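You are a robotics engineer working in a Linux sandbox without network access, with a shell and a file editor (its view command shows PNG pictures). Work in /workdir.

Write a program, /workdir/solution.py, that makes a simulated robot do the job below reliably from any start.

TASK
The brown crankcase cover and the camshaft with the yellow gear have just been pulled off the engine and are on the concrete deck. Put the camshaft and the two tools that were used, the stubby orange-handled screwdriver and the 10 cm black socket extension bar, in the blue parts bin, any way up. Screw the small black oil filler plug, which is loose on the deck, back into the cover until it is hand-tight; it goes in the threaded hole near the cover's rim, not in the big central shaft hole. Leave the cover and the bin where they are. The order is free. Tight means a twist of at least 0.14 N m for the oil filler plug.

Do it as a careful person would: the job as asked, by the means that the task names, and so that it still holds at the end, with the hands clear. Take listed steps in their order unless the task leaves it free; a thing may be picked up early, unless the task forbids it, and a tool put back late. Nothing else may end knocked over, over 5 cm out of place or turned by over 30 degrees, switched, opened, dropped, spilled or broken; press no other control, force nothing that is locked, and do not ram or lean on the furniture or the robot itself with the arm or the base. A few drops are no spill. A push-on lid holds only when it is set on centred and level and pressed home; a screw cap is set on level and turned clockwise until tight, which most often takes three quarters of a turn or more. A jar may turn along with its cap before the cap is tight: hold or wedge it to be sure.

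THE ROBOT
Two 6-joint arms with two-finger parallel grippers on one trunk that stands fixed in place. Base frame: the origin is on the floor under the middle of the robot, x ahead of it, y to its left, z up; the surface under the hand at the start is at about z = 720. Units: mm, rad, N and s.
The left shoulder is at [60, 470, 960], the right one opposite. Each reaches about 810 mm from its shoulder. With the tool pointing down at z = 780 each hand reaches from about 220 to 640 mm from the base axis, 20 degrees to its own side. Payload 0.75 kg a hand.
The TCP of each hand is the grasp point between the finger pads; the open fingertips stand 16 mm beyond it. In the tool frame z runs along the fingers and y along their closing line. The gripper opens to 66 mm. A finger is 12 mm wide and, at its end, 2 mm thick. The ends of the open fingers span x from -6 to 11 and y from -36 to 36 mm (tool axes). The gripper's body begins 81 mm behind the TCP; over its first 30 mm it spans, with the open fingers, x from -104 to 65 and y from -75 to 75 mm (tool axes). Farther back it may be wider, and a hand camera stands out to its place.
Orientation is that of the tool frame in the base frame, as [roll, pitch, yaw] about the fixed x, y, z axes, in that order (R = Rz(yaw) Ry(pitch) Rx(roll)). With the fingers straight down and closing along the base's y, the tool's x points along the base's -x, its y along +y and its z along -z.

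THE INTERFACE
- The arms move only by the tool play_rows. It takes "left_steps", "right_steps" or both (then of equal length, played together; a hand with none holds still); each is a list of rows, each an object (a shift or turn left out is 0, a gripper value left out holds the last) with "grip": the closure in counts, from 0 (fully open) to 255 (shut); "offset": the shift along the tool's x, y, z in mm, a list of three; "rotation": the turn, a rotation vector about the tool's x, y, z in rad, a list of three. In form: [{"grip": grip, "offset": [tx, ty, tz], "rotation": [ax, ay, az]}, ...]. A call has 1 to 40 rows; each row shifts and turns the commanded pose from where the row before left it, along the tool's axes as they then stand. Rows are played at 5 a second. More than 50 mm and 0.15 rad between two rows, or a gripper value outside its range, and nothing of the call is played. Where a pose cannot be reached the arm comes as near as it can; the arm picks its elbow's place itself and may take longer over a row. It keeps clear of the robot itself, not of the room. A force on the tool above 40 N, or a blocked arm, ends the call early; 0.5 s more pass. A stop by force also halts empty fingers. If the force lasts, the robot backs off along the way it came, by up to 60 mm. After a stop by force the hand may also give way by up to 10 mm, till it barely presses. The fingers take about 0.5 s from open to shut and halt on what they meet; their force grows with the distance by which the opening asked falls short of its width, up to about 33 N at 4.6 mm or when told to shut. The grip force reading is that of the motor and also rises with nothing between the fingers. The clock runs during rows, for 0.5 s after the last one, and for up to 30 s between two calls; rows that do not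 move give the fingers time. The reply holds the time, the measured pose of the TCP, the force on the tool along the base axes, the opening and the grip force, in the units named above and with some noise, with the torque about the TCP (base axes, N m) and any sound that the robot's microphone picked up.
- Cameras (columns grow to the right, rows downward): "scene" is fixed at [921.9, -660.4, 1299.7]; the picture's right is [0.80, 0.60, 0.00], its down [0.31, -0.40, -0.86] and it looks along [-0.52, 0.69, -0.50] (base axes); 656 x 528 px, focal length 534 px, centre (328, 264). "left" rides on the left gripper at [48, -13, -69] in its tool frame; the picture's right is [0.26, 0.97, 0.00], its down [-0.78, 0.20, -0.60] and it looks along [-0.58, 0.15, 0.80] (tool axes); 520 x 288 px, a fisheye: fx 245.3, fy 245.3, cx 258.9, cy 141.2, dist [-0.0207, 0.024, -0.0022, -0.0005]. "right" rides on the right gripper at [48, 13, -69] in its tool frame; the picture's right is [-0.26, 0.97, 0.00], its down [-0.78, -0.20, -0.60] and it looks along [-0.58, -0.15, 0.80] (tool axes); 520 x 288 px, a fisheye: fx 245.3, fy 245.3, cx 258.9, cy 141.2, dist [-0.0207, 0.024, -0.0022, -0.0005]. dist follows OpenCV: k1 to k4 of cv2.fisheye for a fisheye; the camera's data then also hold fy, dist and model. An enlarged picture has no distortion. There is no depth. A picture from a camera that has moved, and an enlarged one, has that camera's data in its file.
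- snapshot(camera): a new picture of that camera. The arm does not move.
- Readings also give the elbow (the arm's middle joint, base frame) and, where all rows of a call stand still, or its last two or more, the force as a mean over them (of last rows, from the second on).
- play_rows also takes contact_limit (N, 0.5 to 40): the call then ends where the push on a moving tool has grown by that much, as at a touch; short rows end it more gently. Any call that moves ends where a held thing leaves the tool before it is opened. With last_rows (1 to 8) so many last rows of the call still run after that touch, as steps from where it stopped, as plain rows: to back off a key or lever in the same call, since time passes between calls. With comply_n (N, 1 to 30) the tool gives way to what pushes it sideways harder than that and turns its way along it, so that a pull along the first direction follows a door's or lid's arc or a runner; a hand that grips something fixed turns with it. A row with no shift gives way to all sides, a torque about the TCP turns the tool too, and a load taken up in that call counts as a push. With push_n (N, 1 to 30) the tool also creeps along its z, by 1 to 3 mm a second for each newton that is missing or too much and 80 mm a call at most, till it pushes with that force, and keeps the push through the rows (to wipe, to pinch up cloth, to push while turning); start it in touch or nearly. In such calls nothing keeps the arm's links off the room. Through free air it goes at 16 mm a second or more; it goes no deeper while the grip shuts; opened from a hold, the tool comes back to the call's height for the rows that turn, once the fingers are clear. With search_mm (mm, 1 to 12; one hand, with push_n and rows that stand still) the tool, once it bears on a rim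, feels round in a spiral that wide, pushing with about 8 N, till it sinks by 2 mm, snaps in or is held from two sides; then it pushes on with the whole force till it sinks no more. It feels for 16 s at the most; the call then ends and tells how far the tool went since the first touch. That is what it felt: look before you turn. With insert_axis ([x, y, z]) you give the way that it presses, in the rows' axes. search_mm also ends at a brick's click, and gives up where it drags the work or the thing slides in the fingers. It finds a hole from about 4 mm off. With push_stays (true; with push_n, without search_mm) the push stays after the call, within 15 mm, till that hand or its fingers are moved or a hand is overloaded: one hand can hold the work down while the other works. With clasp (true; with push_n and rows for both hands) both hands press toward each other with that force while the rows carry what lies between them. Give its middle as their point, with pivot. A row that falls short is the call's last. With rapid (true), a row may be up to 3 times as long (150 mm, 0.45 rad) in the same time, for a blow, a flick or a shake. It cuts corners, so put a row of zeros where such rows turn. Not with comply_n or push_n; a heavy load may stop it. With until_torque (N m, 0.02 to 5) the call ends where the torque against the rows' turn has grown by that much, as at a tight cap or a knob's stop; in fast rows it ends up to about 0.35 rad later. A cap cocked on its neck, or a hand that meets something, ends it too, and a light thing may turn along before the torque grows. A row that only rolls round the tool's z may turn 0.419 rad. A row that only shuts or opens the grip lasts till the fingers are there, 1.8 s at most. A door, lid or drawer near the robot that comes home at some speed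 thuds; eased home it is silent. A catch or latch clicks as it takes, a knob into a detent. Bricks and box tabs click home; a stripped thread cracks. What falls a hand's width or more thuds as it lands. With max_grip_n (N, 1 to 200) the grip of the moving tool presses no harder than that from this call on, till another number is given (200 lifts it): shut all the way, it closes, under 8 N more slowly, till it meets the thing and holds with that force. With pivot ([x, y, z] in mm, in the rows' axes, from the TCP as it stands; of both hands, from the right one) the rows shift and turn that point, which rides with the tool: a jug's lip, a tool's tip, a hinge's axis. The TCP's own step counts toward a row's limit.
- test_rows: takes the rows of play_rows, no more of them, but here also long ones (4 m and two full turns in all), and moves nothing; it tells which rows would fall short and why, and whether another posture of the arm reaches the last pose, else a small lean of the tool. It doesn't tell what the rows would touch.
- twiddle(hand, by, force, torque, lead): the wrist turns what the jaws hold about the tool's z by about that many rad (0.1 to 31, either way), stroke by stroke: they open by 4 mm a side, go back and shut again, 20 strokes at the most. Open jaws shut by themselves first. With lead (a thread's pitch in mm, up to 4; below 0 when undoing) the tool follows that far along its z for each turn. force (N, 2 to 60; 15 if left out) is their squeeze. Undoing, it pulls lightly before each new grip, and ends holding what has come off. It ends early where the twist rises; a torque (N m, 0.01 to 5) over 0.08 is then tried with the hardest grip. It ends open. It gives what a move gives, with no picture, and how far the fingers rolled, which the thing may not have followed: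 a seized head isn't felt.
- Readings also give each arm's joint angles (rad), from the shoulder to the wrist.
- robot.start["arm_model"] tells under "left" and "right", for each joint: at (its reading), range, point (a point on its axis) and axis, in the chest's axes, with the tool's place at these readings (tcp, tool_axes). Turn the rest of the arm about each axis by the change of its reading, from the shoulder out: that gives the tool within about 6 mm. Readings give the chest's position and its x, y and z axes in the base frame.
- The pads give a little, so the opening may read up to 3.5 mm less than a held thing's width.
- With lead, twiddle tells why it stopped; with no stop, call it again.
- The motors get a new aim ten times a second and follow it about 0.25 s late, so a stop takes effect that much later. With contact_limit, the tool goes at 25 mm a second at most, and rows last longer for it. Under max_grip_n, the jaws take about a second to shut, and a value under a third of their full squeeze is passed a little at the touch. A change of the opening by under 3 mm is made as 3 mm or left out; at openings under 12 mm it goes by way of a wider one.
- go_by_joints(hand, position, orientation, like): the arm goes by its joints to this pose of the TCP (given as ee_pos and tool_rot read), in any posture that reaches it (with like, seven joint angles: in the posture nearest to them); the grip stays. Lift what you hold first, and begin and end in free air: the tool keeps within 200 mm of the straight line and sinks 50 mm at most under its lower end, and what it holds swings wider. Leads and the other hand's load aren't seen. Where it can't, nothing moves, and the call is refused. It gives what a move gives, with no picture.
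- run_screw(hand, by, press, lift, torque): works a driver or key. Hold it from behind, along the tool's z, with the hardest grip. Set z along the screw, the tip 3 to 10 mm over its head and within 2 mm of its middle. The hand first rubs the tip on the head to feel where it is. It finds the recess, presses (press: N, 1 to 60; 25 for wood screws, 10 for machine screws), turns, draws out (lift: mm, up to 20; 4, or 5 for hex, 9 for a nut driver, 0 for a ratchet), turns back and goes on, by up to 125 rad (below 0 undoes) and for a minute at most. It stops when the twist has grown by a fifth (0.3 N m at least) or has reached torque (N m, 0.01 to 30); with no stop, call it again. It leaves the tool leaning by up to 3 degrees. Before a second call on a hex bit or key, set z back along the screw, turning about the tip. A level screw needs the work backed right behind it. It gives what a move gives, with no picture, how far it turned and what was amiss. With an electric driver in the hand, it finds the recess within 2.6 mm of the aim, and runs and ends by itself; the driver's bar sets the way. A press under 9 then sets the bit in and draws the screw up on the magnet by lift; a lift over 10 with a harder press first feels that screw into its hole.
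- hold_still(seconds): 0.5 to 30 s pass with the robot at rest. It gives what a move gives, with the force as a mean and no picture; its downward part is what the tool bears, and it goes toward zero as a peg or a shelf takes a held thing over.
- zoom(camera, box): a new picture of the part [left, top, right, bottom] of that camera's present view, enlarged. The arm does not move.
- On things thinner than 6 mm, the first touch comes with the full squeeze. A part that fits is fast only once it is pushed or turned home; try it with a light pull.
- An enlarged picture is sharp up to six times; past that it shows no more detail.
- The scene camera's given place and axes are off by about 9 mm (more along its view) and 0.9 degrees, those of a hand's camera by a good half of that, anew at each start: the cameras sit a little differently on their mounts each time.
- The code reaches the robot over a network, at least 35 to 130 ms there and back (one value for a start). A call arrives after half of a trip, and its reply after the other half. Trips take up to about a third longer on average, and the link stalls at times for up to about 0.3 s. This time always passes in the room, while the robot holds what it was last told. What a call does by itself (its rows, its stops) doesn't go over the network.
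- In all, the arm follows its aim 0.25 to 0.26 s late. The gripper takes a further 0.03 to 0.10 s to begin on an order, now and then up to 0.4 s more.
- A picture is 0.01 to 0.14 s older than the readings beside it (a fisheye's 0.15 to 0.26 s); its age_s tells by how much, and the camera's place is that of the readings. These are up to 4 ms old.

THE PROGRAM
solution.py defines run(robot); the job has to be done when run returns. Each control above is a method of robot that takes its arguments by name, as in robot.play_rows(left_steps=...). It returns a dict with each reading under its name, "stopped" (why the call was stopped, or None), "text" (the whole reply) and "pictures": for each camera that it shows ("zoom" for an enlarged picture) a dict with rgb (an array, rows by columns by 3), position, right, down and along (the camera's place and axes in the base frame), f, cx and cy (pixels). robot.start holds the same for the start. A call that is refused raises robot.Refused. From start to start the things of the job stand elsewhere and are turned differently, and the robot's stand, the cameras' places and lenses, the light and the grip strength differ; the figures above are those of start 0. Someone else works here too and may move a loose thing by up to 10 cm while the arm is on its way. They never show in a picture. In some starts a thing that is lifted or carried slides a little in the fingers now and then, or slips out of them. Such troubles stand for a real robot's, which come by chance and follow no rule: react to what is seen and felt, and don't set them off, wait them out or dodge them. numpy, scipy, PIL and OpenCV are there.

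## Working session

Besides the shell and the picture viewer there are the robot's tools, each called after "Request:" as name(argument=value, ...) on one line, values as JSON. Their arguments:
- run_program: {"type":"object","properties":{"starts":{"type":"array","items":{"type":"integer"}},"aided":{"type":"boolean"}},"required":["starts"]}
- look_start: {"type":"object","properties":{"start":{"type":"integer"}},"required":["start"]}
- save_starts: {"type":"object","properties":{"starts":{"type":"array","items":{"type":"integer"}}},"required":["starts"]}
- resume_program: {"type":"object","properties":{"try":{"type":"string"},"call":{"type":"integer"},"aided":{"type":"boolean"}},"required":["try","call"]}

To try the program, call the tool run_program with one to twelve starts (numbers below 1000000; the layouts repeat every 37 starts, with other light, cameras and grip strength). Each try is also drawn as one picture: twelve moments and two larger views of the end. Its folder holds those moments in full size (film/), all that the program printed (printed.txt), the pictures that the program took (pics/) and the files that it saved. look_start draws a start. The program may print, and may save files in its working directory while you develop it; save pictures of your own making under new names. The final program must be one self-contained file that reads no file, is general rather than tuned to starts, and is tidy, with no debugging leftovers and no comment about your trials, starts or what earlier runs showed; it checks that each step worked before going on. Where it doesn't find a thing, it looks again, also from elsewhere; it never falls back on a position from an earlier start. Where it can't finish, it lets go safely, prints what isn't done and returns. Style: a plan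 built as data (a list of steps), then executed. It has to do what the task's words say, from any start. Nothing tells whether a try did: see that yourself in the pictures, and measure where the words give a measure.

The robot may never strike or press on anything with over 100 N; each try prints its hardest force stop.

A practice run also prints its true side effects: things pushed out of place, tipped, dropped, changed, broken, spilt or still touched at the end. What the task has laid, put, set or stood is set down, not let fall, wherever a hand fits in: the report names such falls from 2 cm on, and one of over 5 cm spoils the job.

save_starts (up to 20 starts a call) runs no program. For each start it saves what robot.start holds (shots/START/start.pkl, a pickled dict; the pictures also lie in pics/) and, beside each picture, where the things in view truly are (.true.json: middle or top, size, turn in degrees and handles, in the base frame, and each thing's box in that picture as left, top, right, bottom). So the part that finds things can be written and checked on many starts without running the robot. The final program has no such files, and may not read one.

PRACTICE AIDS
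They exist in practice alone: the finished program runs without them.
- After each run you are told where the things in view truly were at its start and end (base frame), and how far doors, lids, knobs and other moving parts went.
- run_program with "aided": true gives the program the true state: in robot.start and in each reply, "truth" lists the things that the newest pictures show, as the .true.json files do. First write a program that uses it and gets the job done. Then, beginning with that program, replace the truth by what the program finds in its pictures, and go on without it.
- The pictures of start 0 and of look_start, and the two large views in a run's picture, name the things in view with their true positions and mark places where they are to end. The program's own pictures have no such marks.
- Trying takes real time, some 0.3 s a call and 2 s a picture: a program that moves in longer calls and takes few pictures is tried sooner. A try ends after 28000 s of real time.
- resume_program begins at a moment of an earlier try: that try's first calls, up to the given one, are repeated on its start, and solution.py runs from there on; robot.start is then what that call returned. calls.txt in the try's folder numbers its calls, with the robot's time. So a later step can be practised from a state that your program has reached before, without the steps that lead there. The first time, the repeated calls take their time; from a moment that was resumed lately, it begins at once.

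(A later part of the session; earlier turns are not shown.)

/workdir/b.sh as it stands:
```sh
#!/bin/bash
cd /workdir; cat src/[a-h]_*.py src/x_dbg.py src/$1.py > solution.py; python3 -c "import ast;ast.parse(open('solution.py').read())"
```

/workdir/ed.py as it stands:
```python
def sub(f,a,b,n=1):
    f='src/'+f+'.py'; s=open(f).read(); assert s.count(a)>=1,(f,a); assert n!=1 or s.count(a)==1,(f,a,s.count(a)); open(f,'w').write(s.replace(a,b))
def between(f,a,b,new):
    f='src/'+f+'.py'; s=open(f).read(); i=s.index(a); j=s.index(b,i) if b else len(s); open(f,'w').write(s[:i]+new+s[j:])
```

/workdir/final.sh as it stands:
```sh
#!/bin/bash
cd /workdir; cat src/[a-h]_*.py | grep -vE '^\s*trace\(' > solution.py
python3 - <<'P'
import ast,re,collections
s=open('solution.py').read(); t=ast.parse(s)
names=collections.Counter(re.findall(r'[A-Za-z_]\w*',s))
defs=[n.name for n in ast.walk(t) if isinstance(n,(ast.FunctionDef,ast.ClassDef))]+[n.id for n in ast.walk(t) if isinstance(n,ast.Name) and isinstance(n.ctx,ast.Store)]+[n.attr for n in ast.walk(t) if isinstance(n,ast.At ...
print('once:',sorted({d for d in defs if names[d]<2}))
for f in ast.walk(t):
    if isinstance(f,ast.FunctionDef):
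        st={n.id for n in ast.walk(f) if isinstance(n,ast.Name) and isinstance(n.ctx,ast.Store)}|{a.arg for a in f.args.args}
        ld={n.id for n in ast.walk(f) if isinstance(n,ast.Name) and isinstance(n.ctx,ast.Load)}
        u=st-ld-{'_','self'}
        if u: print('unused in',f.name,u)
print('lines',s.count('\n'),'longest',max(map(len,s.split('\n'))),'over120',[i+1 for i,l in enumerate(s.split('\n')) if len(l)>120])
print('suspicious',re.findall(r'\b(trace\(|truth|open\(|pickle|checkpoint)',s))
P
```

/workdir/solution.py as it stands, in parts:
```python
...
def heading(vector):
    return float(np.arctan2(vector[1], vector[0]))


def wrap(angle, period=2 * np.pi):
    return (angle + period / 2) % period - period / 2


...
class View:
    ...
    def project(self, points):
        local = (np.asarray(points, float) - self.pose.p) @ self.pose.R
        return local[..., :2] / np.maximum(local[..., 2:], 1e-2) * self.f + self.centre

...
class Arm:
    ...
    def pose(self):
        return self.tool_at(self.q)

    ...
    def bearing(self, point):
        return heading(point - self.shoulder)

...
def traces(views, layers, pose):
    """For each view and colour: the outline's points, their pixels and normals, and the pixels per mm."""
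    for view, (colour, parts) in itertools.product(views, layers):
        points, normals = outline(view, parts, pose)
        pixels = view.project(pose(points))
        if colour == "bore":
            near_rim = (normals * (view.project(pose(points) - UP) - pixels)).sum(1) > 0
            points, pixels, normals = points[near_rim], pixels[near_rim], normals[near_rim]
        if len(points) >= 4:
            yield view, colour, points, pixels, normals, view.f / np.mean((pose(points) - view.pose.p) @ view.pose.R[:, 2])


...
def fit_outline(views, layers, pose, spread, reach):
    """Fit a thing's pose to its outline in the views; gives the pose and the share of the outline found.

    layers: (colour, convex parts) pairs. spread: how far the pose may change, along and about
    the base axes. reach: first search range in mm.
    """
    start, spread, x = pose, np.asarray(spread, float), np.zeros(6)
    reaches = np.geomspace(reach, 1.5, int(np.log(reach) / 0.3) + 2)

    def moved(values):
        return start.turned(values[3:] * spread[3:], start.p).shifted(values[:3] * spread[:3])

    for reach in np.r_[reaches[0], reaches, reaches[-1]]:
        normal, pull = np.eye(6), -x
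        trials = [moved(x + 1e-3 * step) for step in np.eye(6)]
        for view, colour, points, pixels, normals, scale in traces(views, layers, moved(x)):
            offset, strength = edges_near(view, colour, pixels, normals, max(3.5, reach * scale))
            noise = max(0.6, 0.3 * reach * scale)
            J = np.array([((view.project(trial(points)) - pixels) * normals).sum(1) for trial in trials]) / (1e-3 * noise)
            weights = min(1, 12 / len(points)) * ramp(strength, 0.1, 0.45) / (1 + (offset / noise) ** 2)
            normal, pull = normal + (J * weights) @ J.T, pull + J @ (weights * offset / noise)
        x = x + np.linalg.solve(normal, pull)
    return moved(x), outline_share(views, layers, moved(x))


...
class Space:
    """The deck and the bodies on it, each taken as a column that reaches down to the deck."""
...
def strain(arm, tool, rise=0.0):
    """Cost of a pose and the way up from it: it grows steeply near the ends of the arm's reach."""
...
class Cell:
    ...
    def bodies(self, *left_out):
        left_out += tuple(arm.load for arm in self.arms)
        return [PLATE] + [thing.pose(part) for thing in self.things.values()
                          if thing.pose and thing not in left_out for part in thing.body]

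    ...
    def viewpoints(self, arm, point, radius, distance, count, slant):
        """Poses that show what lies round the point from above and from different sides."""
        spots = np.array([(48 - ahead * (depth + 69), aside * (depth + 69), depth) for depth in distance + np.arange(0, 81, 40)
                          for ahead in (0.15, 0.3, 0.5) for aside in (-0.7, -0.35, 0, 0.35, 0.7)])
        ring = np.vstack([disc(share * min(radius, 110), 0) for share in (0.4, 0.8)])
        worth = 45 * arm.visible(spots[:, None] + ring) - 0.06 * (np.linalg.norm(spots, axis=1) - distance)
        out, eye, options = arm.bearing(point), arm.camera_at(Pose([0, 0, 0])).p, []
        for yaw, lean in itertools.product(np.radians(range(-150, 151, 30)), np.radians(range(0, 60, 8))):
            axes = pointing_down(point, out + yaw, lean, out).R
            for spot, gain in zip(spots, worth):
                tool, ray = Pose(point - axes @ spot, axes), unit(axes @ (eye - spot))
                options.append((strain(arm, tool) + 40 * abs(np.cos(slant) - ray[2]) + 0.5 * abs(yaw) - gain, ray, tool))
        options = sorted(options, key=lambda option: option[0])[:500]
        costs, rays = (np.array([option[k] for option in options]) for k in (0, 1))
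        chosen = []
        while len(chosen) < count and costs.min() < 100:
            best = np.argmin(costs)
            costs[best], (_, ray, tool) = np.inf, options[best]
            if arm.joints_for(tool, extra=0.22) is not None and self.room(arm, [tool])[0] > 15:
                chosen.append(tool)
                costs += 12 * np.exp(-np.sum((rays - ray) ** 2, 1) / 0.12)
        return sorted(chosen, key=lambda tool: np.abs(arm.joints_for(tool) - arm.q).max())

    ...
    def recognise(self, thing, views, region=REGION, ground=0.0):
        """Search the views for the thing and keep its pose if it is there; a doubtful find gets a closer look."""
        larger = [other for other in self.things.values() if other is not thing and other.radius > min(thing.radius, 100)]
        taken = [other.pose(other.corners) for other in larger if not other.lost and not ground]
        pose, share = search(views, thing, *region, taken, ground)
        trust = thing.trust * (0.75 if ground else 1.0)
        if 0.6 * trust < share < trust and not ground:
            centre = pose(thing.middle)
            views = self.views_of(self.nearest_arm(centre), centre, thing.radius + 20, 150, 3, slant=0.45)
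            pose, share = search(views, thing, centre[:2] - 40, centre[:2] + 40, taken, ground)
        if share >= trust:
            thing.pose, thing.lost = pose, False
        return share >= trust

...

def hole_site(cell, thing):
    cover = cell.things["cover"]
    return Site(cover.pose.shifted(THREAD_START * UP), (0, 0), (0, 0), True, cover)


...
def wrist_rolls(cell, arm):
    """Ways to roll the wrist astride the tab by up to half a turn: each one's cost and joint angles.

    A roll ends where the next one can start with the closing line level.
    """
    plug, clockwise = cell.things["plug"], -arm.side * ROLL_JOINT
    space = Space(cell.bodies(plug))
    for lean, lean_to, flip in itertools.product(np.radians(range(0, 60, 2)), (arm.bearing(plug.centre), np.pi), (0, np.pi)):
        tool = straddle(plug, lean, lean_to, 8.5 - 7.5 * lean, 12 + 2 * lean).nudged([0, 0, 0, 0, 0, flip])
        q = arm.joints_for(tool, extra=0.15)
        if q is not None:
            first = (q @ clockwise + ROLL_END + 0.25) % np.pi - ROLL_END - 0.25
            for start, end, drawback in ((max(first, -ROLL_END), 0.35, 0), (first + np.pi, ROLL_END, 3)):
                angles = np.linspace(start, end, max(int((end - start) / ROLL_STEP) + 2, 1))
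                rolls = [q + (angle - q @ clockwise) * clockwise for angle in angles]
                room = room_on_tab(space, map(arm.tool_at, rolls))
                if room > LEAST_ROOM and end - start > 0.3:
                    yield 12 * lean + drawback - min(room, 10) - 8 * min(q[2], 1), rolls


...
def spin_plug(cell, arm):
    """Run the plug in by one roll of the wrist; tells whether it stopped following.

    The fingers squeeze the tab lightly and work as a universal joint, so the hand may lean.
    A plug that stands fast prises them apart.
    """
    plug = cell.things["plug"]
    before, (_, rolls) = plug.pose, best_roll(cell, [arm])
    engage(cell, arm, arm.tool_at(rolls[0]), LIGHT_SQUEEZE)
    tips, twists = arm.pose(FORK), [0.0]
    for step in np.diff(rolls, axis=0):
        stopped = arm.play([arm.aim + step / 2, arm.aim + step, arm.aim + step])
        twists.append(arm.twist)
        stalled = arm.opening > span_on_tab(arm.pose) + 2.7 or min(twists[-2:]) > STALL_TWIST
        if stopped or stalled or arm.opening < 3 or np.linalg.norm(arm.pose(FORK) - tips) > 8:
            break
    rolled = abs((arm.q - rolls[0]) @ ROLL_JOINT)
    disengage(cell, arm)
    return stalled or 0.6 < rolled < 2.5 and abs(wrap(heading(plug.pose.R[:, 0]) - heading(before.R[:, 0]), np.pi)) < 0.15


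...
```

```bash
cd /workdir && python3 - <<'E'
from ed import *
sub('c_vision','''            yield view, colour, points, pixels, normals, view.f / np.mean((pose(points) - view.pose.p) @ view.pose.R[:, 2])
''','''            depth = np.mean((pose(points) - view.pose.p) @ view.pose.R[:, 2])
            yield view, colour, points, pixels, normals, view.f / depth
''')
sub('c_vision','''            J = np.array([((view.project(trial(points)) - pixels) * normals).sum(1) for trial in trials]) / (1e-3 * noise)
''','''            J = np.array([((view.project(trial(points)) - pixels) * normals).sum(1) for trial in trials])
            J /= 1e-3 * noise
''')
sub('f_cell','''        spots = np.array([(48 - ahead * (depth + 69), aside * (depth + 69), depth) for depth in distance + np.arange(0, 81, 40)
''','''        spots = np.array([(48 - ahead * (depth + 69), aside * (depth + 69), depth)
                          for depth in distance + np.arange(0, 81, 40)
''')
sub('f_cell','''                options.append((strain(arm, tool) + 40 * abs(np.cos(slant) - ray[2]) + 0.5 * abs(yaw) - gain, ray, tool))
''','''                cost = strain(arm, tool) + 40 * abs(np.cos(slant) - ray[2]) + 0.5 * abs(yaw) - gain
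                options.append((cost, ray, tool))
''')
sub('f_cell','''        larger = [other for other in self.things.values() if other is not thing and other.radius > min(thing.radius, 100)]
''','''        larger = [other for other in self.things.values()
                  if other is not thing and other.radius > min(thing.radius, 100)]
''')
sub('g_steps','''    space = Space(cell.bodies(plug))
    for lean, lean_to, flip in itertools.product(np.radians(range(0, 60, 2)), (arm.bearing(plug.centre), np.pi), (0, np.pi)):
''','''    space, leans = Space(cell.bodies(plug)), np.radians(range(0, 60, 2))
    for lean, lean_to, flip in itertools.product(leans, (arm.bearing(plug.centre), np.pi), (0, np.pi)):
''')
sub('g_steps','''    return stalled or 0.6 < rolled < 2.5 and abs(wrap(heading(plug.pose.R[:, 0]) - heading(before.R[:, 0]), np.pi)) < 0.15
''','''    followed = abs(wrap(heading(plug.pose.R[:, 0]) - heading(before.R[:, 0]), np.pi))
    return stalled or (0.6 < rolled < 2.5 and followed < 0.15)
''')
sub('g_steps','def hole_site(cell, thing):','def hole_site(cell, _):')
E
./final.sh; cp solution.py final_v1.py
```

```text
once: ['__call__', '__matmul__', 'run']
lines 1804 longest 120 over120 []
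suspicious []
```

Request:
run_program(starts=[1110,1111,1112,1113,1114,1115,1116,1117])

```text
start 1110: the program ran to its end; ended at 701 s after 387 calls; force stops 0; side effects: extension bar was let fall 3 cm into its place; picture: runs/042_start1110/film.png
truly, at the start (base frame, mm): camshaft middle [335.0, 174.0, 793.0], turned 13.0 degrees; stubby screwdriver middle [507.0, 376.0, 734.0], turned -1.0 degrees; parts bin middle [689.0, 204.0, 782.0], turned 7.0 degrees; extension bar middle [362.0, -99.0, 729.0], turned -177.0 degrees; crankcase cover middle [593.0, -159.0, 748.0], turned 15.0 degrees
truly, at the end (base frame, mm): camshaft middle [670.0, 245.0, 797.0], turned -172.0 degrees; stubby screwdriver middle [691.0, 193.0, 737.0], turned 176.0 degrees; parts bin middle [687.0, 204.0, 782.0], turned 7.0 degrees; extension bar middle [703.0, 222.0, 729.0], turned 45.0 degrees; crankcase cover middle [588.0, -162.0, 748.0], turned 12.0 degrees; plaster flake middle [404.0, 559.0, 721.0], turned -40.0 degrees; oil filler plug middle [520.0, -218.0, 782.0], turned -88.0 degrees
Done: survey the deck.
Done: put the extension bar in the bin.
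Done: put the screwdriver in the bin.
Done: put the camshaft in the bin.
Done: set the filler plug in its hole.
The plug stands fast against 0.50 N m.
Done: screw the filler plug tight.
Done: move the hands clear.
The job is done.

start 1111: the program ran to its end; ended at 577 s after 348 calls; force stops 0; side effects: none; picture: runs/042_start1111/film.png
truly, at the start (base frame, mm): camshaft middle [260.0, 213.0, 793.0], turned -158.0 degrees; parts bin top [559.0, 164.0, 724.0], turned 67.0 degrees; stubby screwdriver middle [371.0, 215.0, 734.0], turned 97.0 degrees; parts bin middle [559.0, 164.0, 782.0], turned 67.0 degrees; extension bar middle [260.0, -9.0, 729.0], turned -66.0 degrees; crankcase cover middle [448.0, -145.0, 748.0], turned 178.0 degrees; oil filler plug middle [550.0, -290.0, 738.0], turned 0.0 degrees
truly, at the end (base frame, mm): camshaft middle [527.0, 177.0, 797.0], turned -31.0 degrees; parts bin top [559.0, 164.0, 724.0], turned 67.0 degrees; stubby screwdriver middle [571.0, 164.0, 737.0], turned 89.0 degrees; parts bin middle [559.0, 164.0, 782.0], turned 67.0 degrees; extension bar middle [638.0, 131.0, 731.0], turned -106.0 degrees; crankcase cover middle [449.0, -141.0, 748.0], turned 179.0 degrees; plaster flake middle [354.0, 609.0, 721.0], turned -40.0 degrees
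Done: survey the deck.
Done: put the extension bar in the bin.
Done: put the screwdriver in the bin.
Done: put the camshaft in the bin.
Done: set the filler plug in its hole.
The plug stands fast against 0.38 N m.
Done: screw the filler plug tight.
Done: move the hands clear.
The job is done.

start 1112: the program ran to its end; ended at 589 s after 351 calls; force stops 0; side effects: none; picture: runs/042_start1112/film.png
truly, at the start (base frame, mm): camshaft middle [390.0, 205.0, 793.0], turned 170.0 degrees; parts bin top [573.0, 378.0, 724.0], turned 74.0 degrees; stubby screwdriver middle [348.0, 397.0, 734.0], turned -91.0 degrees; parts bin middle [573.0, 378.0, 782.0], turned 74.0 degrees; extension bar middle [272.0, 77.0, 729.0], turned 110.0 degrees; crankcase cover middle [469.0, -31.0, 748.0], turned 85.0 degrees; oil filler plug middle [550.0, -190.0, 738.0], turned 0.0 degrees
truly, at the end (base frame, mm): camshaft middle [538.0, 388.0, 797.0], turned -127.0 degrees; parts bin top [573.0, 378.0, 724.0], turned 74.0 degrees; stubby screwdriver middle [580.0, 373.0, 737.0], turned -92.0 degrees; parts bin middle [573.0, 378.0, 782.0], turned 74.0 degrees; extension bar middle [609.0, 366.0, 733.0], turned 52.0 degrees; crankcase cover middle [468.0, -37.0, 748.0], turned 82.0 degrees; plaster flake middle [354.0, 709.0, 721.0], turned -40.0 degrees; oil filler plug middle [499.0, -119.0, 782.0], turned -34.0 degrees
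Done: survey the deck.
Done: put the extension bar in the bin.
Done: put the screwdriver in the bin.
Done: put the camshaft in the bin.
Done: set the filler plug in its hole.
The plug stands fast against 0.32 N m.
Done: screw the filler plug tight.
Done: move the hands clear.
The job is done.

start 1113: the program ran to its end; ended at 632 s after 370 calls; force stops 0; side effects: none; picture: runs/042_start1113/film.png
truly, at the start (base frame, mm): camshaft middle [272.0, 108.0, 793.0], turned -83.0 degrees; stubby screwdriver middle [316.0, 530.0, 734.0], turned 74.0 degrees; parts bin middle [613.0, 286.0, 782.0], turned -133.0 degrees; extension bar middle [379.0, 101.0, 729.0], turned -79.0 degrees; crankcase cover middle [594.0, -28.0, 748.0], turned 12.0 degrees; oil filler plug middle [550.0, -240.0, 738.0], turned 0.0 degrees
truly, at the end (base frame, mm): camshaft middle [612.0, 280.0, 797.0], turned 6.0 degrees; parts bin top [613.0, 286.0, 724.0], turned -133.0 degrees; stubby screwdriver middle [558.0, 332.0, 741.0], turned -169.0 degrees; parts bin middle [613.0, 286.0, 782.0], turned -133.0 degrees; extension bar middle [583.0, 312.0, 733.0], turned 28.0 degrees; crankcase cover middle [592.0, -27.0, 748.0], turned 10.0 degrees; plaster flake middle [354.0, 659.0, 721.0], turned -40.0 degrees
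Done: survey the deck.
Done: put the extension bar in the bin.
Done: put the screwdriver in the bin.
Done: put the camshaft in the bin.
Done: set the filler plug in its hole.
The plug stands fast against 0.32 N m.
Done: screw the filler plug tight.
Done: move the hands clear.
The job is done.

start 1114: the program ran to its end; ended at 619 s after 362 calls; force stops 0; side effects: none; picture: runs/042_start1114/film.png
truly, at the start (base frame, mm): camshaft middle [304.0, 242.0, 793.0], turned -176.0 degrees; stubby screwdriver middle [369.0, 342.0, 734.0], turned 33.0 degrees; parts bin middle [601.0, 301.0, 782.0], turned -12.0 degrees; extension bar middle [318.0, 140.0, 729.0], turned 3.0 degrees; crankcase cover middle [398.0, -99.0, 748.0], turned -94.0 degrees
truly, at the end (base frame, mm): camshaft middle [599.0, 335.0, 797.0], turned -111.0 degrees; stubby screwdriver middle [614.0, 298.0, 737.0], turned 9.0 degrees; parts bin middle [601.0, 301.0, 782.0], turned -12.0 degrees; extension bar middle [599.0, 271.0, 733.0], turned 151.0 degrees; crankcase cover middle [391.0, -99.0, 748.0], turned -96.0 degrees; plaster flake middle [404.0, 659.0, 721.0], turned -40.0 degrees
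Done: survey the deck.
Done: put the extension bar in the bin.
Done: put the screwdriver in the bin.
Done: put the camshaft in the bin.
Done: set the filler plug in its hole.
The plug stands fast against 0.35 N m.
Done: screw the filler plug tight.
Done: move the hands clear.
The job is done.

start 1115: the program ran to its end; ended at 585 s after 346 calls; force stops 0; side effects: none; picture: runs/042_start1115/film.png
truly, at the start (base frame, mm): camshaft middle [356.0, 242.0, 793.0], turned -122.0 degrees; parts bin top [578.0, 301.0, 724.0], turned -136.0 degrees; stubby screwdriver middle [332.0, 375.0, 734.0], turned -64.0 degrees; parts bin middle [578.0, 301.0, 782.0], turned -136.0 degrees; extension bar middle [358.0, 35.0, 729.0], turned 83.0 degrees; crankcase cover middle [566.0, 9.0, 748.0], turned -2.0 degrees; oil filler plug middle [600.0, -240.0, 738.0], turned 0.0 degrees
truly, at the end (base frame, mm): camshaft middle [616.0, 276.0, 797.0], turned 101.0 degrees; parts bin top [578.0, 301.0, 724.0], turned -136.0 degrees; stubby screwdriver middle [586.0, 298.0, 737.0], turned -118.0 degrees; parts bin middle [578.0, 301.0, 782.0], turned -136.0 degrees; extension bar middle [559.0, 321.0, 733.0], turned 29.0 degrees; crankcase cover middle [563.0, 8.0, 748.0], turned -2.0 degrees; plaster flake middle [404.0, 659.0, 721.0], turned -40.0 degrees
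Done: survey the deck.
Done: put the extension bar in the bin.
Done: put the screwdriver in the bin.
Done: put the camshaft in the bin.
Done: set the filler plug in its hole.
The plug stands fast against 0.38 N m.
Done: screw the filler plug tight.
Done: move the hands clear.
The job is done.

start 1116: the program ran to its end; ended at 710 s after 367 calls; force stops 0; side effects: none; picture: runs/042_start1116/film.png
truly, at the start (base frame, mm): camshaft middle [363.0, 396.0, 793.0], turned 123.0 degrees; stubby screwdriver middle [245.0, 407.0, 734.0], turned -50.0 degrees; parts bin middle [625.0, 372.0, 782.0], turned 26.0 degrees; extension bar middle [272.0, 147.0, 729.0], turned -17.0 degrees; crankcase cover middle [542.0, -5.0, 748.0], turned 117.0 degrees; oil filler plug middle [550.0, -190.0, 738.0], turned 0.0 degrees
truly, at the end (base frame, mm): camshaft middle [604.0, 399.0, 797.0], turned -150.0 degrees; stubby screwdriver middle [633.0, 371.0, 737.0], turned -133.0 degrees; parts bin middle [625.0, 372.0, 782.0], turned 26.0 degrees; extension bar middle [630.0, 342.0, 733.0], turned -177.0 degrees; crankcase cover middle [540.0, -7.0, 748.0], turned 115.0 degrees; plaster flake middle [354.0, 709.0, 721.0], turned -40.0 degrees
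Done: survey the deck.
Done: put the extension bar in the bin.
Done: put the screwdriver in the bin.
Done: put the camshaft in the bin.
Done: set the filler plug in its hole.
The plug stands fast against 0.32 N m.
Done: screw the filler plug tight.
Done: move the hands clear.
The job is done.

start 1117: the program ran to its end; ended at 685 s after 397 calls; force stops 0; side effects: none; picture: runs/042_start1117/film.png
truly, at the start (base frame, mm): camshaft middle [299.0, 254.0, 793.0], turned -129.0 degrees; stubby screwdriver middle [446.0, 442.0, 734.0], turned -100.0 degrees; parts bin middle [561.0, 239.0, 782.0], turned -88.0 degrees; extension bar middle [301.0, 131.0, 729.0], turned 29.0 degrees; crankcase cover middle [537.0, -5.0, 748.0], turned -5.0 degrees
truly, at the end (base frame, mm): camshaft middle [587.0, 242.0, 797.0], turned 19.0 degrees; parts bin top [561.0, 239.0, 724.0], turned -88.0 degrees; stubby screwdriver middle [533.0, 240.0, 737.0], turned 76.0 degrees; parts bin middle [561.0, 239.0, 782.0], turned -88.0 degrees; extension bar middle [513.0, 241.0, 733.0], turned -143.0 degrees; crankcase cover middle [533.0, -11.0, 748.0], turned -4.0 degrees; plaster flake middle [404.0, 659.0, 721.0], turned -40.0 degrees
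Done: survey the deck.
Done: put the extension bar in the bin.
Done: put the screwdriver in the bin.
Done: put the camshaft in the bin.
Done: set the filler plug in its hole.
The plug stands fast against 0.52 N m.
Done: screw the filler plug tight.
Done: move the hands clear.
The job is done.
```

```bash
cd /workdir; ls runs/042_start1111; ls runs/042_start1111/film; ls runs/042_start1111/pics | tail -8; tail -5 runs/042_start1111/calls.txt | cut -c1-200
```

```text
calls.txt
film
film.png
pics
printed.txt
solution.py
00_0s.png
01_22s.png
02_72s.png
03_102s.png
04_134s.png
05_169s.png
06_208s.png
07_258s.png
08_320s.png
09_396s.png
10_489s.png
11_577s.png
367_zoom.json
367_zoom.png
382_zoom.json
382_zoom.png
385_zoom.json
385_zoom.png
388_zoom.json
388_zoom.png
344 564.8 s zoom
345 570.0 s play_rows
346 571.1 s hold_still
347 571.2 s zoom
348 576.7 s play_rows
```

```bash
cd /workdir && cat > endv.py <<'E'
import sys,glob,cv2,numpy as np
rows=[]
for d in sorted(glob.glob(f'runs/{sys.argv[1]}_start*')):
    f=cv2.imread(d+'/film.png'); a=f[600:1000,70:570]
    a=cv2.resize(a,(350,280),interpolation=cv2.INTER_AREA)
    Z=sorted(glob.glob(d+'/pics/*_zoom.png'),key=lambda p:int(p.split('/')[-1].split('_')[0]))
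    z=cv2.imread(Z[-1]); z=(255*(z/255.)**0.7).astype(np.uint8); z=cv2.resize(z,(280,280),interpolation=cv2.INTER_AREA)
    im=np.hstack([a,z]); cv2.putText(im,d.split('start')[1],(4,20),0,0.7,(0,255,255),2); rows.append(im)
rows+=[0*rows[0]]*(len(rows)%2)
cv2.imwrite('v/end.png',np.vstack([np.hstack(rows[i:i+2]) for i in range(0,len(rows),2)]))
E
python3 endv.py 042
```

```text
(no output)
```

View /workdir/v/end.png

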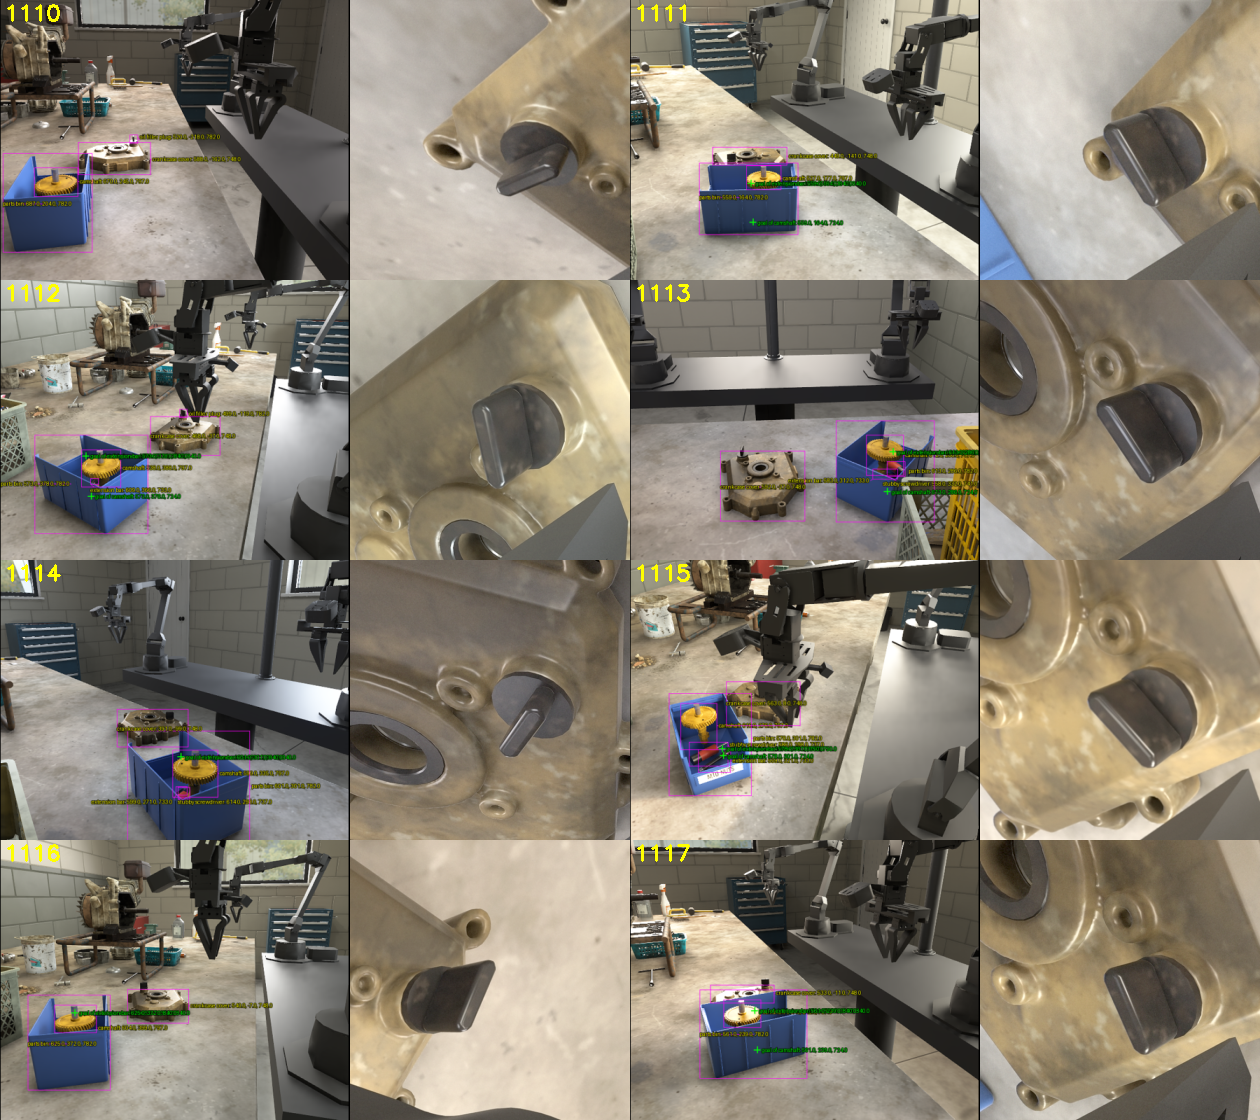

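Request:
run_program(starts=[1118,1119,1120,1121,1122,1123,1124,1125])

```text
start 1118: the program ran to its end; ended at 833 s after 445 calls; force stops 0; side effects: none; picture: runs/043_start1118/film.png
truly, at the start (base frame, mm): camshaft middle [314.0, 187.0, 793.0], turned 81.0 degrees; stubby screwdriver middle [493.0, 424.0, 734.0], turned 92.0 degrees; parts bin middle [691.0, 178.0, 782.0], turned 74.0 degrees; extension bar middle [375.0, 69.0, 729.0], turned -89.0 degrees; crankcase cover middle [391.0, -129.0, 748.0], turned 20.0 degrees
truly, at the end (base frame, mm): camshaft middle [644.0, 176.0, 797.0], turned -1.0 degrees; parts bin top [691.0, 178.0, 724.0], turned 74.0 degrees; stubby screwdriver middle [670.0, 214.0, 737.0], turned -175.0 degrees; parts bin middle [691.0, 178.0, 782.0], turned 74.0 degrees; extension bar middle [704.0, 169.0, 733.0], turned -47.0 degrees; crankcase cover middle [390.0, -135.0, 748.0], turned 20.0 degrees; oil filler plug middle [330.0, -200.0, 782.0], turned -105.0 degrees; plaster flake middle [404.0, 609.0, 721.0], turned -40.0 degrees
Done: survey the deck.
Trouble (put the extension bar in the bin): the bar is no longer where it was.
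Trouble (put the extension bar in the bin): the bar is no longer where it was.
Trouble (put the extension bar in the bin): the bar is no longer where it was.
Done: put the extension bar in the bin.
Done: put the screwdriver in the bin.
Done: put the camshaft in the bin.
Done: set the filler plug in its hole.
The plug stands fast against 0.56 N m.
Done: screw the filler plug tight.
Done: move the hands clear.
The job is done.

start 1119: the program ran to its end; ended at 602 s after 368 calls; force stops 0; side effects: none; picture: runs/043_start1119/film.png
truly, at the start (base frame, mm): camshaft middle [287.0, 238.0, 793.0], turned 170.0 degrees; parts bin top [660.0, 335.0, 724.0], turned -61.0 degrees; stubby screwdriver middle [342.0, 418.0, 734.0], turned -97.0 degrees; parts bin middle [660.0, 335.0, 782.0], turned -61.0 degrees; extension bar middle [297.0, 64.0, 729.0], turned -78.0 degrees; crankcase cover middle [550.0, -59.0, 748.0], turned -5.0 degrees; oil filler plug middle [600.0, -240.0, 738.0], turned 0.0 degrees
truly, at the end (base frame, mm): camshaft middle [673.0, 349.0, 797.0], turned -107.0 degrees; parts bin top [660.0, 335.0, 724.0], turned -61.0 degrees; stubby screwdriver middle [643.0, 319.0, 737.0], turned 116.0 degrees; parts bin middle [660.0, 335.0, 782.0], turned -61.0 degrees; extension bar middle [620.0, 309.0, 733.0], turned 74.0 degrees; crankcase cover middle [546.0, -66.0, 748.0], turned -9.0 degrees; plaster flake middle [404.0, 659.0, 721.0], turned -40.0 degrees; oil filler plug middle [463.0, -94.0, 782.0], turned -40.0 degrees
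Done: survey the deck.
Done: put the extension bar in the bin.
Done: put the screwdriver in the bin.
Done: put the camshaft in the bin.
Done: set the filler plug in its hole.
The plug stands fast against 0.46 N m.
Done: screw the filler plug tight.
Done: move the hands clear.
The job is done.

start 1120: the program ran to its end; ended at 597 s after 331 calls; force stops 0; side effects: none; picture: runs/043_start1120/film.png
truly, at the start (base frame, mm): camshaft middle [459.0, 119.0, 793.0], turned -55.0 degrees; stubby screwdriver middle [419.0, 266.0, 734.0], turned -151.0 degrees; parts bin middle [717.0, 313.0, 782.0], turned -120.0 degrees; extension bar middle [345.0, 135.0, 729.0], turned -85.0 degrees; crankcase cover middle [498.0, -60.0, 748.0], turned -179.0 degrees
truly, at the end (base frame, mm): camshaft middle [662.0, 342.0, 797.0], turned -119.0 degrees; parts bin top [717.0, 313.0, 724.0], turned -120.0 degrees; stubby screwdriver middle [718.0, 325.0, 737.0], turned -115.0 degrees; parts bin middle [717.0, 313.0, 782.0], turned -120.0 degrees; extension bar middle [686.0, 335.0, 733.0], turned -153.0 degrees; crankcase cover middle [497.0, -58.0, 748.0], turned -178.0 degrees; plaster flake middle [454.0, 609.0, 721.0], turned -40.0 degrees
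Done: survey the deck.
Done: put the extension bar in the bin.
Done: put the screwdriver in the bin.
Done: put the camshaft in the bin.
Done: set the filler plug in its hole.
The plug stands fast against 0.31 N m.
Done: screw the filler plug tight.
Done: move the hands clear.
The job is done.

start 1121: the program ran to its end; ended at 690 s after 371 calls; force stops 0; side effects: none; picture: runs/043_start1121/film.png
truly, at the start (base frame, mm): camshaft middle [336.0, 189.0, 793.0], turned -95.0 degrees; stubby screwdriver middle [224.0, 195.0, 734.0], turned -111.0 degrees; parts bin middle [600.0, 321.0, 782.0], turned -128.0 degrees; extension bar middle [246.0, -19.0, 729.0], turned -49.0 degrees; crankcase cover middle [567.0, -2.0, 748.0], turned 86.0 degrees
truly, at the end (base frame, mm): camshaft middle [640.0, 308.0, 797.0], turned -93.0 degrees; parts bin top [600.0, 321.0, 724.0], turned -128.0 degrees; stubby screwdriver middle [589.0, 316.0, 742.0], turned -64.0 degrees; parts bin middle [600.0, 321.0, 782.0], turned -128.0 degrees; extension bar middle [571.0, 344.0, 733.0], turned -146.0 degrees; crankcase cover middle [574.0, -2.0, 748.0], turned 88.0 degrees; plaster flake middle [354.0, 609.0, 721.0], turned -40.0 degrees
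Done: survey the deck.
Done: put the extension bar in the bin.
Done: put the screwdriver in the bin.
Done: put the camshaft in the bin.
Done: set the filler plug in its hole.
The plug stands fast against 0.32 N m.
Done: screw the filler plug tight.
Done: move the hands clear.
The job is done.

start 1122: the program ran to its end; ended at 756 s after 427 calls; force stops 0; side effects: none; picture: runs/043_start1122/film.png
truly, at the start (base frame, mm): camshaft middle [424.0, 166.0, 793.0], turned 142.0 degrees; parts bin top [605.0, 201.0, 724.0], turned -163.0 degrees; stubby screwdriver middle [304.0, 287.0, 734.0], turned 32.0 degrees; parts bin middle [605.0, 201.0, 782.0], turned -163.0 degrees; extension bar middle [307.0, -2.0, 729.0], turned 163.0 degrees; crankcase cover middle [551.0, -139.0, 748.0], turned -5.0 degrees
truly, at the end (base frame, mm): camshaft middle [588.0, 221.0, 797.0], turned -163.0 degrees; parts bin top [605.0, 201.0, 724.0], turned -163.0 degrees; stubby screwdriver middle [615.0, 199.0, 737.0], turned -150.0 degrees; parts bin middle [605.0, 201.0, 782.0], turned -163.0 degrees; extension bar middle [594.0, 247.0, 733.0], turned 163.0 degrees; crankcase cover middle [542.0, -142.0, 748.0], turned -10.0 degrees; plaster flake middle [404.0, 609.0, 721.0], turned -40.0 degrees; oil filler plug middle [459.0, -169.0, 782.0], turned -98.0 degrees
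Done: survey the deck.
Done: put the extension bar in the bin.
Done: put the screwdriver in the bin.
Done: put the camshaft in the bin.
Trouble (set the filler plug in its hole): no hand can take the plug where it lies.
Trouble (set the filler plug in its hole): no hand can take the plug where it lies.
Done: set the filler plug in its hole.
The plug stands fast against 0.34 N m.
Done: screw the filler plug tight.
Done: move the hands clear.
The job is done.

start 1123: the program ran to its end; ended at 578 s after 352 calls; force stops 0; side effects: none; picture: runs/043_start1123/film.png
truly, at the start (base frame, mm): camshaft middle [421.0, 280.0, 793.0], turned -124.0 degrees; parts bin top [668.0, 323.0, 724.0], turned -152.0 degrees; stubby screwdriver middle [366.0, 512.0, 734.0], turned -99.0 degrees; parts bin middle [668.0, 323.0, 782.0], turned -152.0 degrees; extension bar middle [249.0, 157.0, 729.0], turned -137.0 degrees; crankcase cover middle [452.0, 29.0, 748.0], turned 90.0 degrees
truly, at the end (base frame, mm): camshaft middle [632.0, 377.0, 797.0], turned 126.0 degrees; parts bin top [668.0, 323.0, 724.0], turned -152.0 degrees; stubby screwdriver middle [684.0, 321.0, 737.0], turned -141.0 degrees; parts bin middle [668.0, 323.0, 782.0], turned -152.0 degrees; extension bar middle [653.0, 364.0, 733.0], turned -179.0 degrees; crankcase cover middle [451.0, 27.0, 748.0], turned 88.0 degrees; plaster flake middle [354.0, 709.0, 721.0], turned -40.0 degrees
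Done: survey the deck.
Done: put the extension bar in the bin.
Done: put the screwdriver in the bin.
Done: put the camshaft in the bin.
Done: set the filler plug in its hole.
The plug stands fast against 0.41 N m.
Done: screw the filler plug tight.
Done: move the hands clear.
The job is done.

start 1124: the program ran to its end; ended at 871 s after 521 calls; force stops 0; side effects: none; picture: runs/043_start1124/film.png
truly, at the start (base frame, mm): camshaft middle [351.0, 253.0, 793.0], turned -14.0 degrees; stubby screwdriver middle [370.0, 441.0, 734.0], turned 55.0 degrees; parts bin middle [646.0, 289.0, 782.0], turned 159.0 degrees; extension bar middle [340.0, 40.0, 729.0], turned -109.0 degrees; crankcase cover middle [567.0, -49.0, 748.0], turned 161.0 degrees; oil filler plug middle [650.0, -240.0, 738.0], turned 0.0 degrees
truly, at the end (base frame, mm): camshaft middle [622.0, 258.0, 797.0], turned -64.0 degrees; stubby screwdriver middle [644.0, 298.0, 737.0], turned 117.0 degrees; parts bin middle [646.0, 289.0, 782.0], turned 159.0 degrees; extension bar middle [667.0, 319.0, 733.0], turned 110.0 degrees; crankcase cover middle [570.0, -48.0, 748.0], turned 158.0 degrees; plaster flake middle [454.0, 659.0, 721.0], turned -40.0 degrees
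Done: survey the deck.
Done: put the extension bar in the bin.
Done: put the screwdriver in the bin.
Done: put the camshaft in the bin.
Done: set the filler plug in its hole.
Trouble (screw the filler plug tight): the right arm cannot reach [631. -54. 813.].
Trouble (screw the filler plug tight): the right arm cannot reach [631. -53. 814.].
Trouble (screw the filler plug tight): the right arm cannot reach [630. -53. 814.].
Trouble (screw the filler plug tight): the right arm cannot reach [630. -54. 814.].
Trouble (screw the filler plug tight): the right arm cannot reach [630. -54. 814.].
Done: move the hands clear.
NOT done: screw the filler plug tight.

start 1125: the program ran to its end; ended at 604 s after 370 calls; force stops 0; side effects: none; picture: runs/043_start1125/film.png
truly, at the start (base frame, mm): camshaft middle [386.0, 257.0, 793.0], turned 126.0 degrees; parts bin top [679.0, 304.0, 724.0], turned 139.0 degrees; stubby screwdriver middle [470.0, 411.0, 734.0], turned 34.0 degrees; parts bin middle [679.0, 304.0, 782.0], turned 139.0 degrees; extension bar middle [294.0, 56.0, 729.0], turned -48.0 degrees; crankcase cover middle [550.0, -5.0, 748.0], turned -16.0 degrees
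truly, at the end (base frame, mm): camshaft middle [645.0, 281.0, 797.0], turned 159.0 degrees; parts bin top [678.0, 304.0, 724.0], turned 139.0 degrees; stubby screwdriver middle [687.0, 308.0, 737.0], turned 131.0 degrees; parts bin middle [678.0, 304.0, 782.0], turned 139.0 degrees; extension bar middle [703.0, 322.0, 731.0], turned -47.0 degrees; crankcase cover middle [548.0, -6.0, 748.0], turned -16.0 degrees; plaster flake middle [404.0, 659.0, 721.0], turned -40.0 degrees
Done: survey the deck.
Done: put the extension bar in the bin.
Done: put the screwdriver in the bin.
Done: put the camshaft in the bin.
Done: set the filler plug in its hole.
The plug stands fast against 0.32 N m.
Done: screw the filler plug tight.
Done: move the hands clear.
The job is done.
```

```bash
cd /workdir; ./b.sh x_none; tail -60 runs/043_start1124/calls.txt | awk '{printf "%s:%s ", $1, $4}'
```

```text
462:play_rows 463:play_rows 464:play_rows 465:play_rows 466:play_rows 467:play_rows 468:play_rows 469:hold_still 470:zoom 471:play_rows 472:hold_still 473:zoom 474:play_rows 475:hold_still 476:zoom 477:play_rows 478:hold_still 479:zoom 480:play_rows 481:hold_still 482:zoom 483:play_rows 484:hold_still 485:zoom 486:play_rows 487:hold_still 488:hold_still 489:play_rows 490:play_rows 491:play_rows 492:play_rows 493:play_rows 494:play_rows 495:play_rows 496:play_rows 497:play_rows 498:play_rows 499:play_rows 500:play_rows 501:hold_still 502:zoom 503:play_rows 504:hold_still 505:zoom 506:play_rows 507:hold_still 508:zoom 509:play_rows 510:hold_still 511:zoom 512:play_rows 513:hold_still 514:zoom 515:play_rows 516:hold_still 517:zoom 518:play_rows 519:hold_still 520:hold_still 521:play_rows 
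```

Request:
run_program(starts=[1118,1122,1124], aided=true)

```text
start 1118: the program ran to its end; ended at 671 s after 379 calls; force stops 0; side effects: none; picture: runs/044_start1118/film.png
truly, at the start (base frame, mm): camshaft middle [314.0, 187.0, 793.0], turned 81.0 degrees; stubby screwdriver middle [493.0, 424.0, 734.0], turned 92.0 degrees; parts bin middle [691.0, 178.0, 782.0], turned 74.0 degrees; extension bar middle [375.0, 69.0, 729.0], turned -89.0 degrees; crankcase cover middle [391.0, -129.0, 748.0], turned 20.0 degrees
truly, at the end (base frame, mm): camshaft middle [640.0, 174.0, 797.0], turned 24.0 degrees; parts bin top [691.0, 178.0, 724.0], turned 74.0 degrees; stubby screwdriver middle [674.0, 184.0, 737.0], turned 160.0 degrees; parts bin middle [691.0, 178.0, 782.0], turned 74.0 degrees; extension bar middle [692.0, 239.0, 733.0], turned -51.0 degrees; crankcase cover middle [392.0, -136.0, 748.0], turned 23.0 degrees; oil filler plug middle [336.0, -204.0, 782.0], turned 92.0 degrees; plaster flake middle [404.0, 609.0, 721.0], turned -40.0 degrees
Done: survey the deck.
Done: put the extension bar in the bin.
Done: put the screwdriver in the bin.
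Done: put the camshaft in the bin.
Done: set the filler plug in its hole.
The plug stands fast against 0.45 N m.
Done: screw the filler plug tight.
Done: move the hands clear.
The job is done.

start 1122: the program ran to its end; ended at 605 s after 352 calls; force stops 0; side effects: none; picture: runs/044_start1122/film.png
truly, at the start (base frame, mm): camshaft middle [424.0, 166.0, 793.0], turned 142.0 degrees; parts bin top [605.0, 201.0, 724.0], turned -163.0 degrees; stubby screwdriver middle [304.0, 287.0, 734.0], turned 32.0 degrees; parts bin middle [605.0, 201.0, 782.0], turned -163.0 degrees; extension bar middle [307.0, -2.0, 729.0], turned 163.0 degrees; crankcase cover middle [551.0, -139.0, 748.0], turned -5.0 degrees
truly, at the end (base frame, mm): camshaft middle [607.0, 174.0, 797.0], turned 137.0 degrees; parts bin top [605.0, 201.0, 724.0], turned -163.0 degrees; stubby screwdriver middle [599.0, 222.0, 737.0], turned -156.0 degrees; parts bin middle [605.0, 201.0, 782.0], turned -163.0 degrees; extension bar middle [595.0, 251.0, 731.0], turned -157.0 degrees; crankcase cover middle [544.0, -143.0, 748.0], turned -9.0 degrees; plaster flake middle [404.0, 609.0, 721.0], turned -40.0 degrees; oil filler plug middle [461.0, -171.0, 782.0], turned -83.0 degrees
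Done: survey the deck.
Done: put the extension bar in the bin.
Done: put the screwdriver in the bin.
Done: put the camshaft in the bin.
Done: set the filler plug in its hole.
The plug stands fast against 0.33 N m.
Done: screw the filler plug tight.
Done: move the hands clear.
The job is done.

start 1124: the program ran to its end; ended at 631 s after 374 calls; force stops 0; side effects: none; picture: runs/044_start1124/film.png
truly, at the start (base frame, mm): camshaft middle [351.0, 253.0, 793.0], turned -14.0 degrees; stubby screwdriver middle [370.0, 441.0, 734.0], turned 55.0 degrees; parts bin middle [646.0, 289.0, 782.0], turned 159.0 degrees; extension bar middle [340.0, 40.0, 729.0], turned -109.0 degrees; crankcase cover middle [567.0, -49.0, 748.0], turned 161.0 degrees; oil filler plug middle [650.0, -240.0, 738.0], turned 0.0 degrees
truly, at the end (base frame, mm): camshaft middle [625.0, 260.0, 797.0], turned 38.0 degrees; stubby screwdriver middle [649.0, 319.0, 737.0], turned 146.0 degrees; parts bin middle [646.0, 289.0, 782.0], turned 159.0 degrees; extension bar middle [658.0, 289.0, 733.0], turned 105.0 degrees; crankcase cover middle [571.0, -47.0, 748.0], turned 160.0 degrees; plaster flake middle [454.0, 659.0, 721.0], turned -40.0 degrees
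Done: survey the deck.
Done: put the extension bar in the bin.
Done: put the screwdriver in the bin.
Done: put the camshaft in the bin.
Done: set the filler plug in its hole.
The plug stands fast against 0.44 N m.
Done: screw the filler plug tight.
Done: move the hands clear.
The job is done.
```

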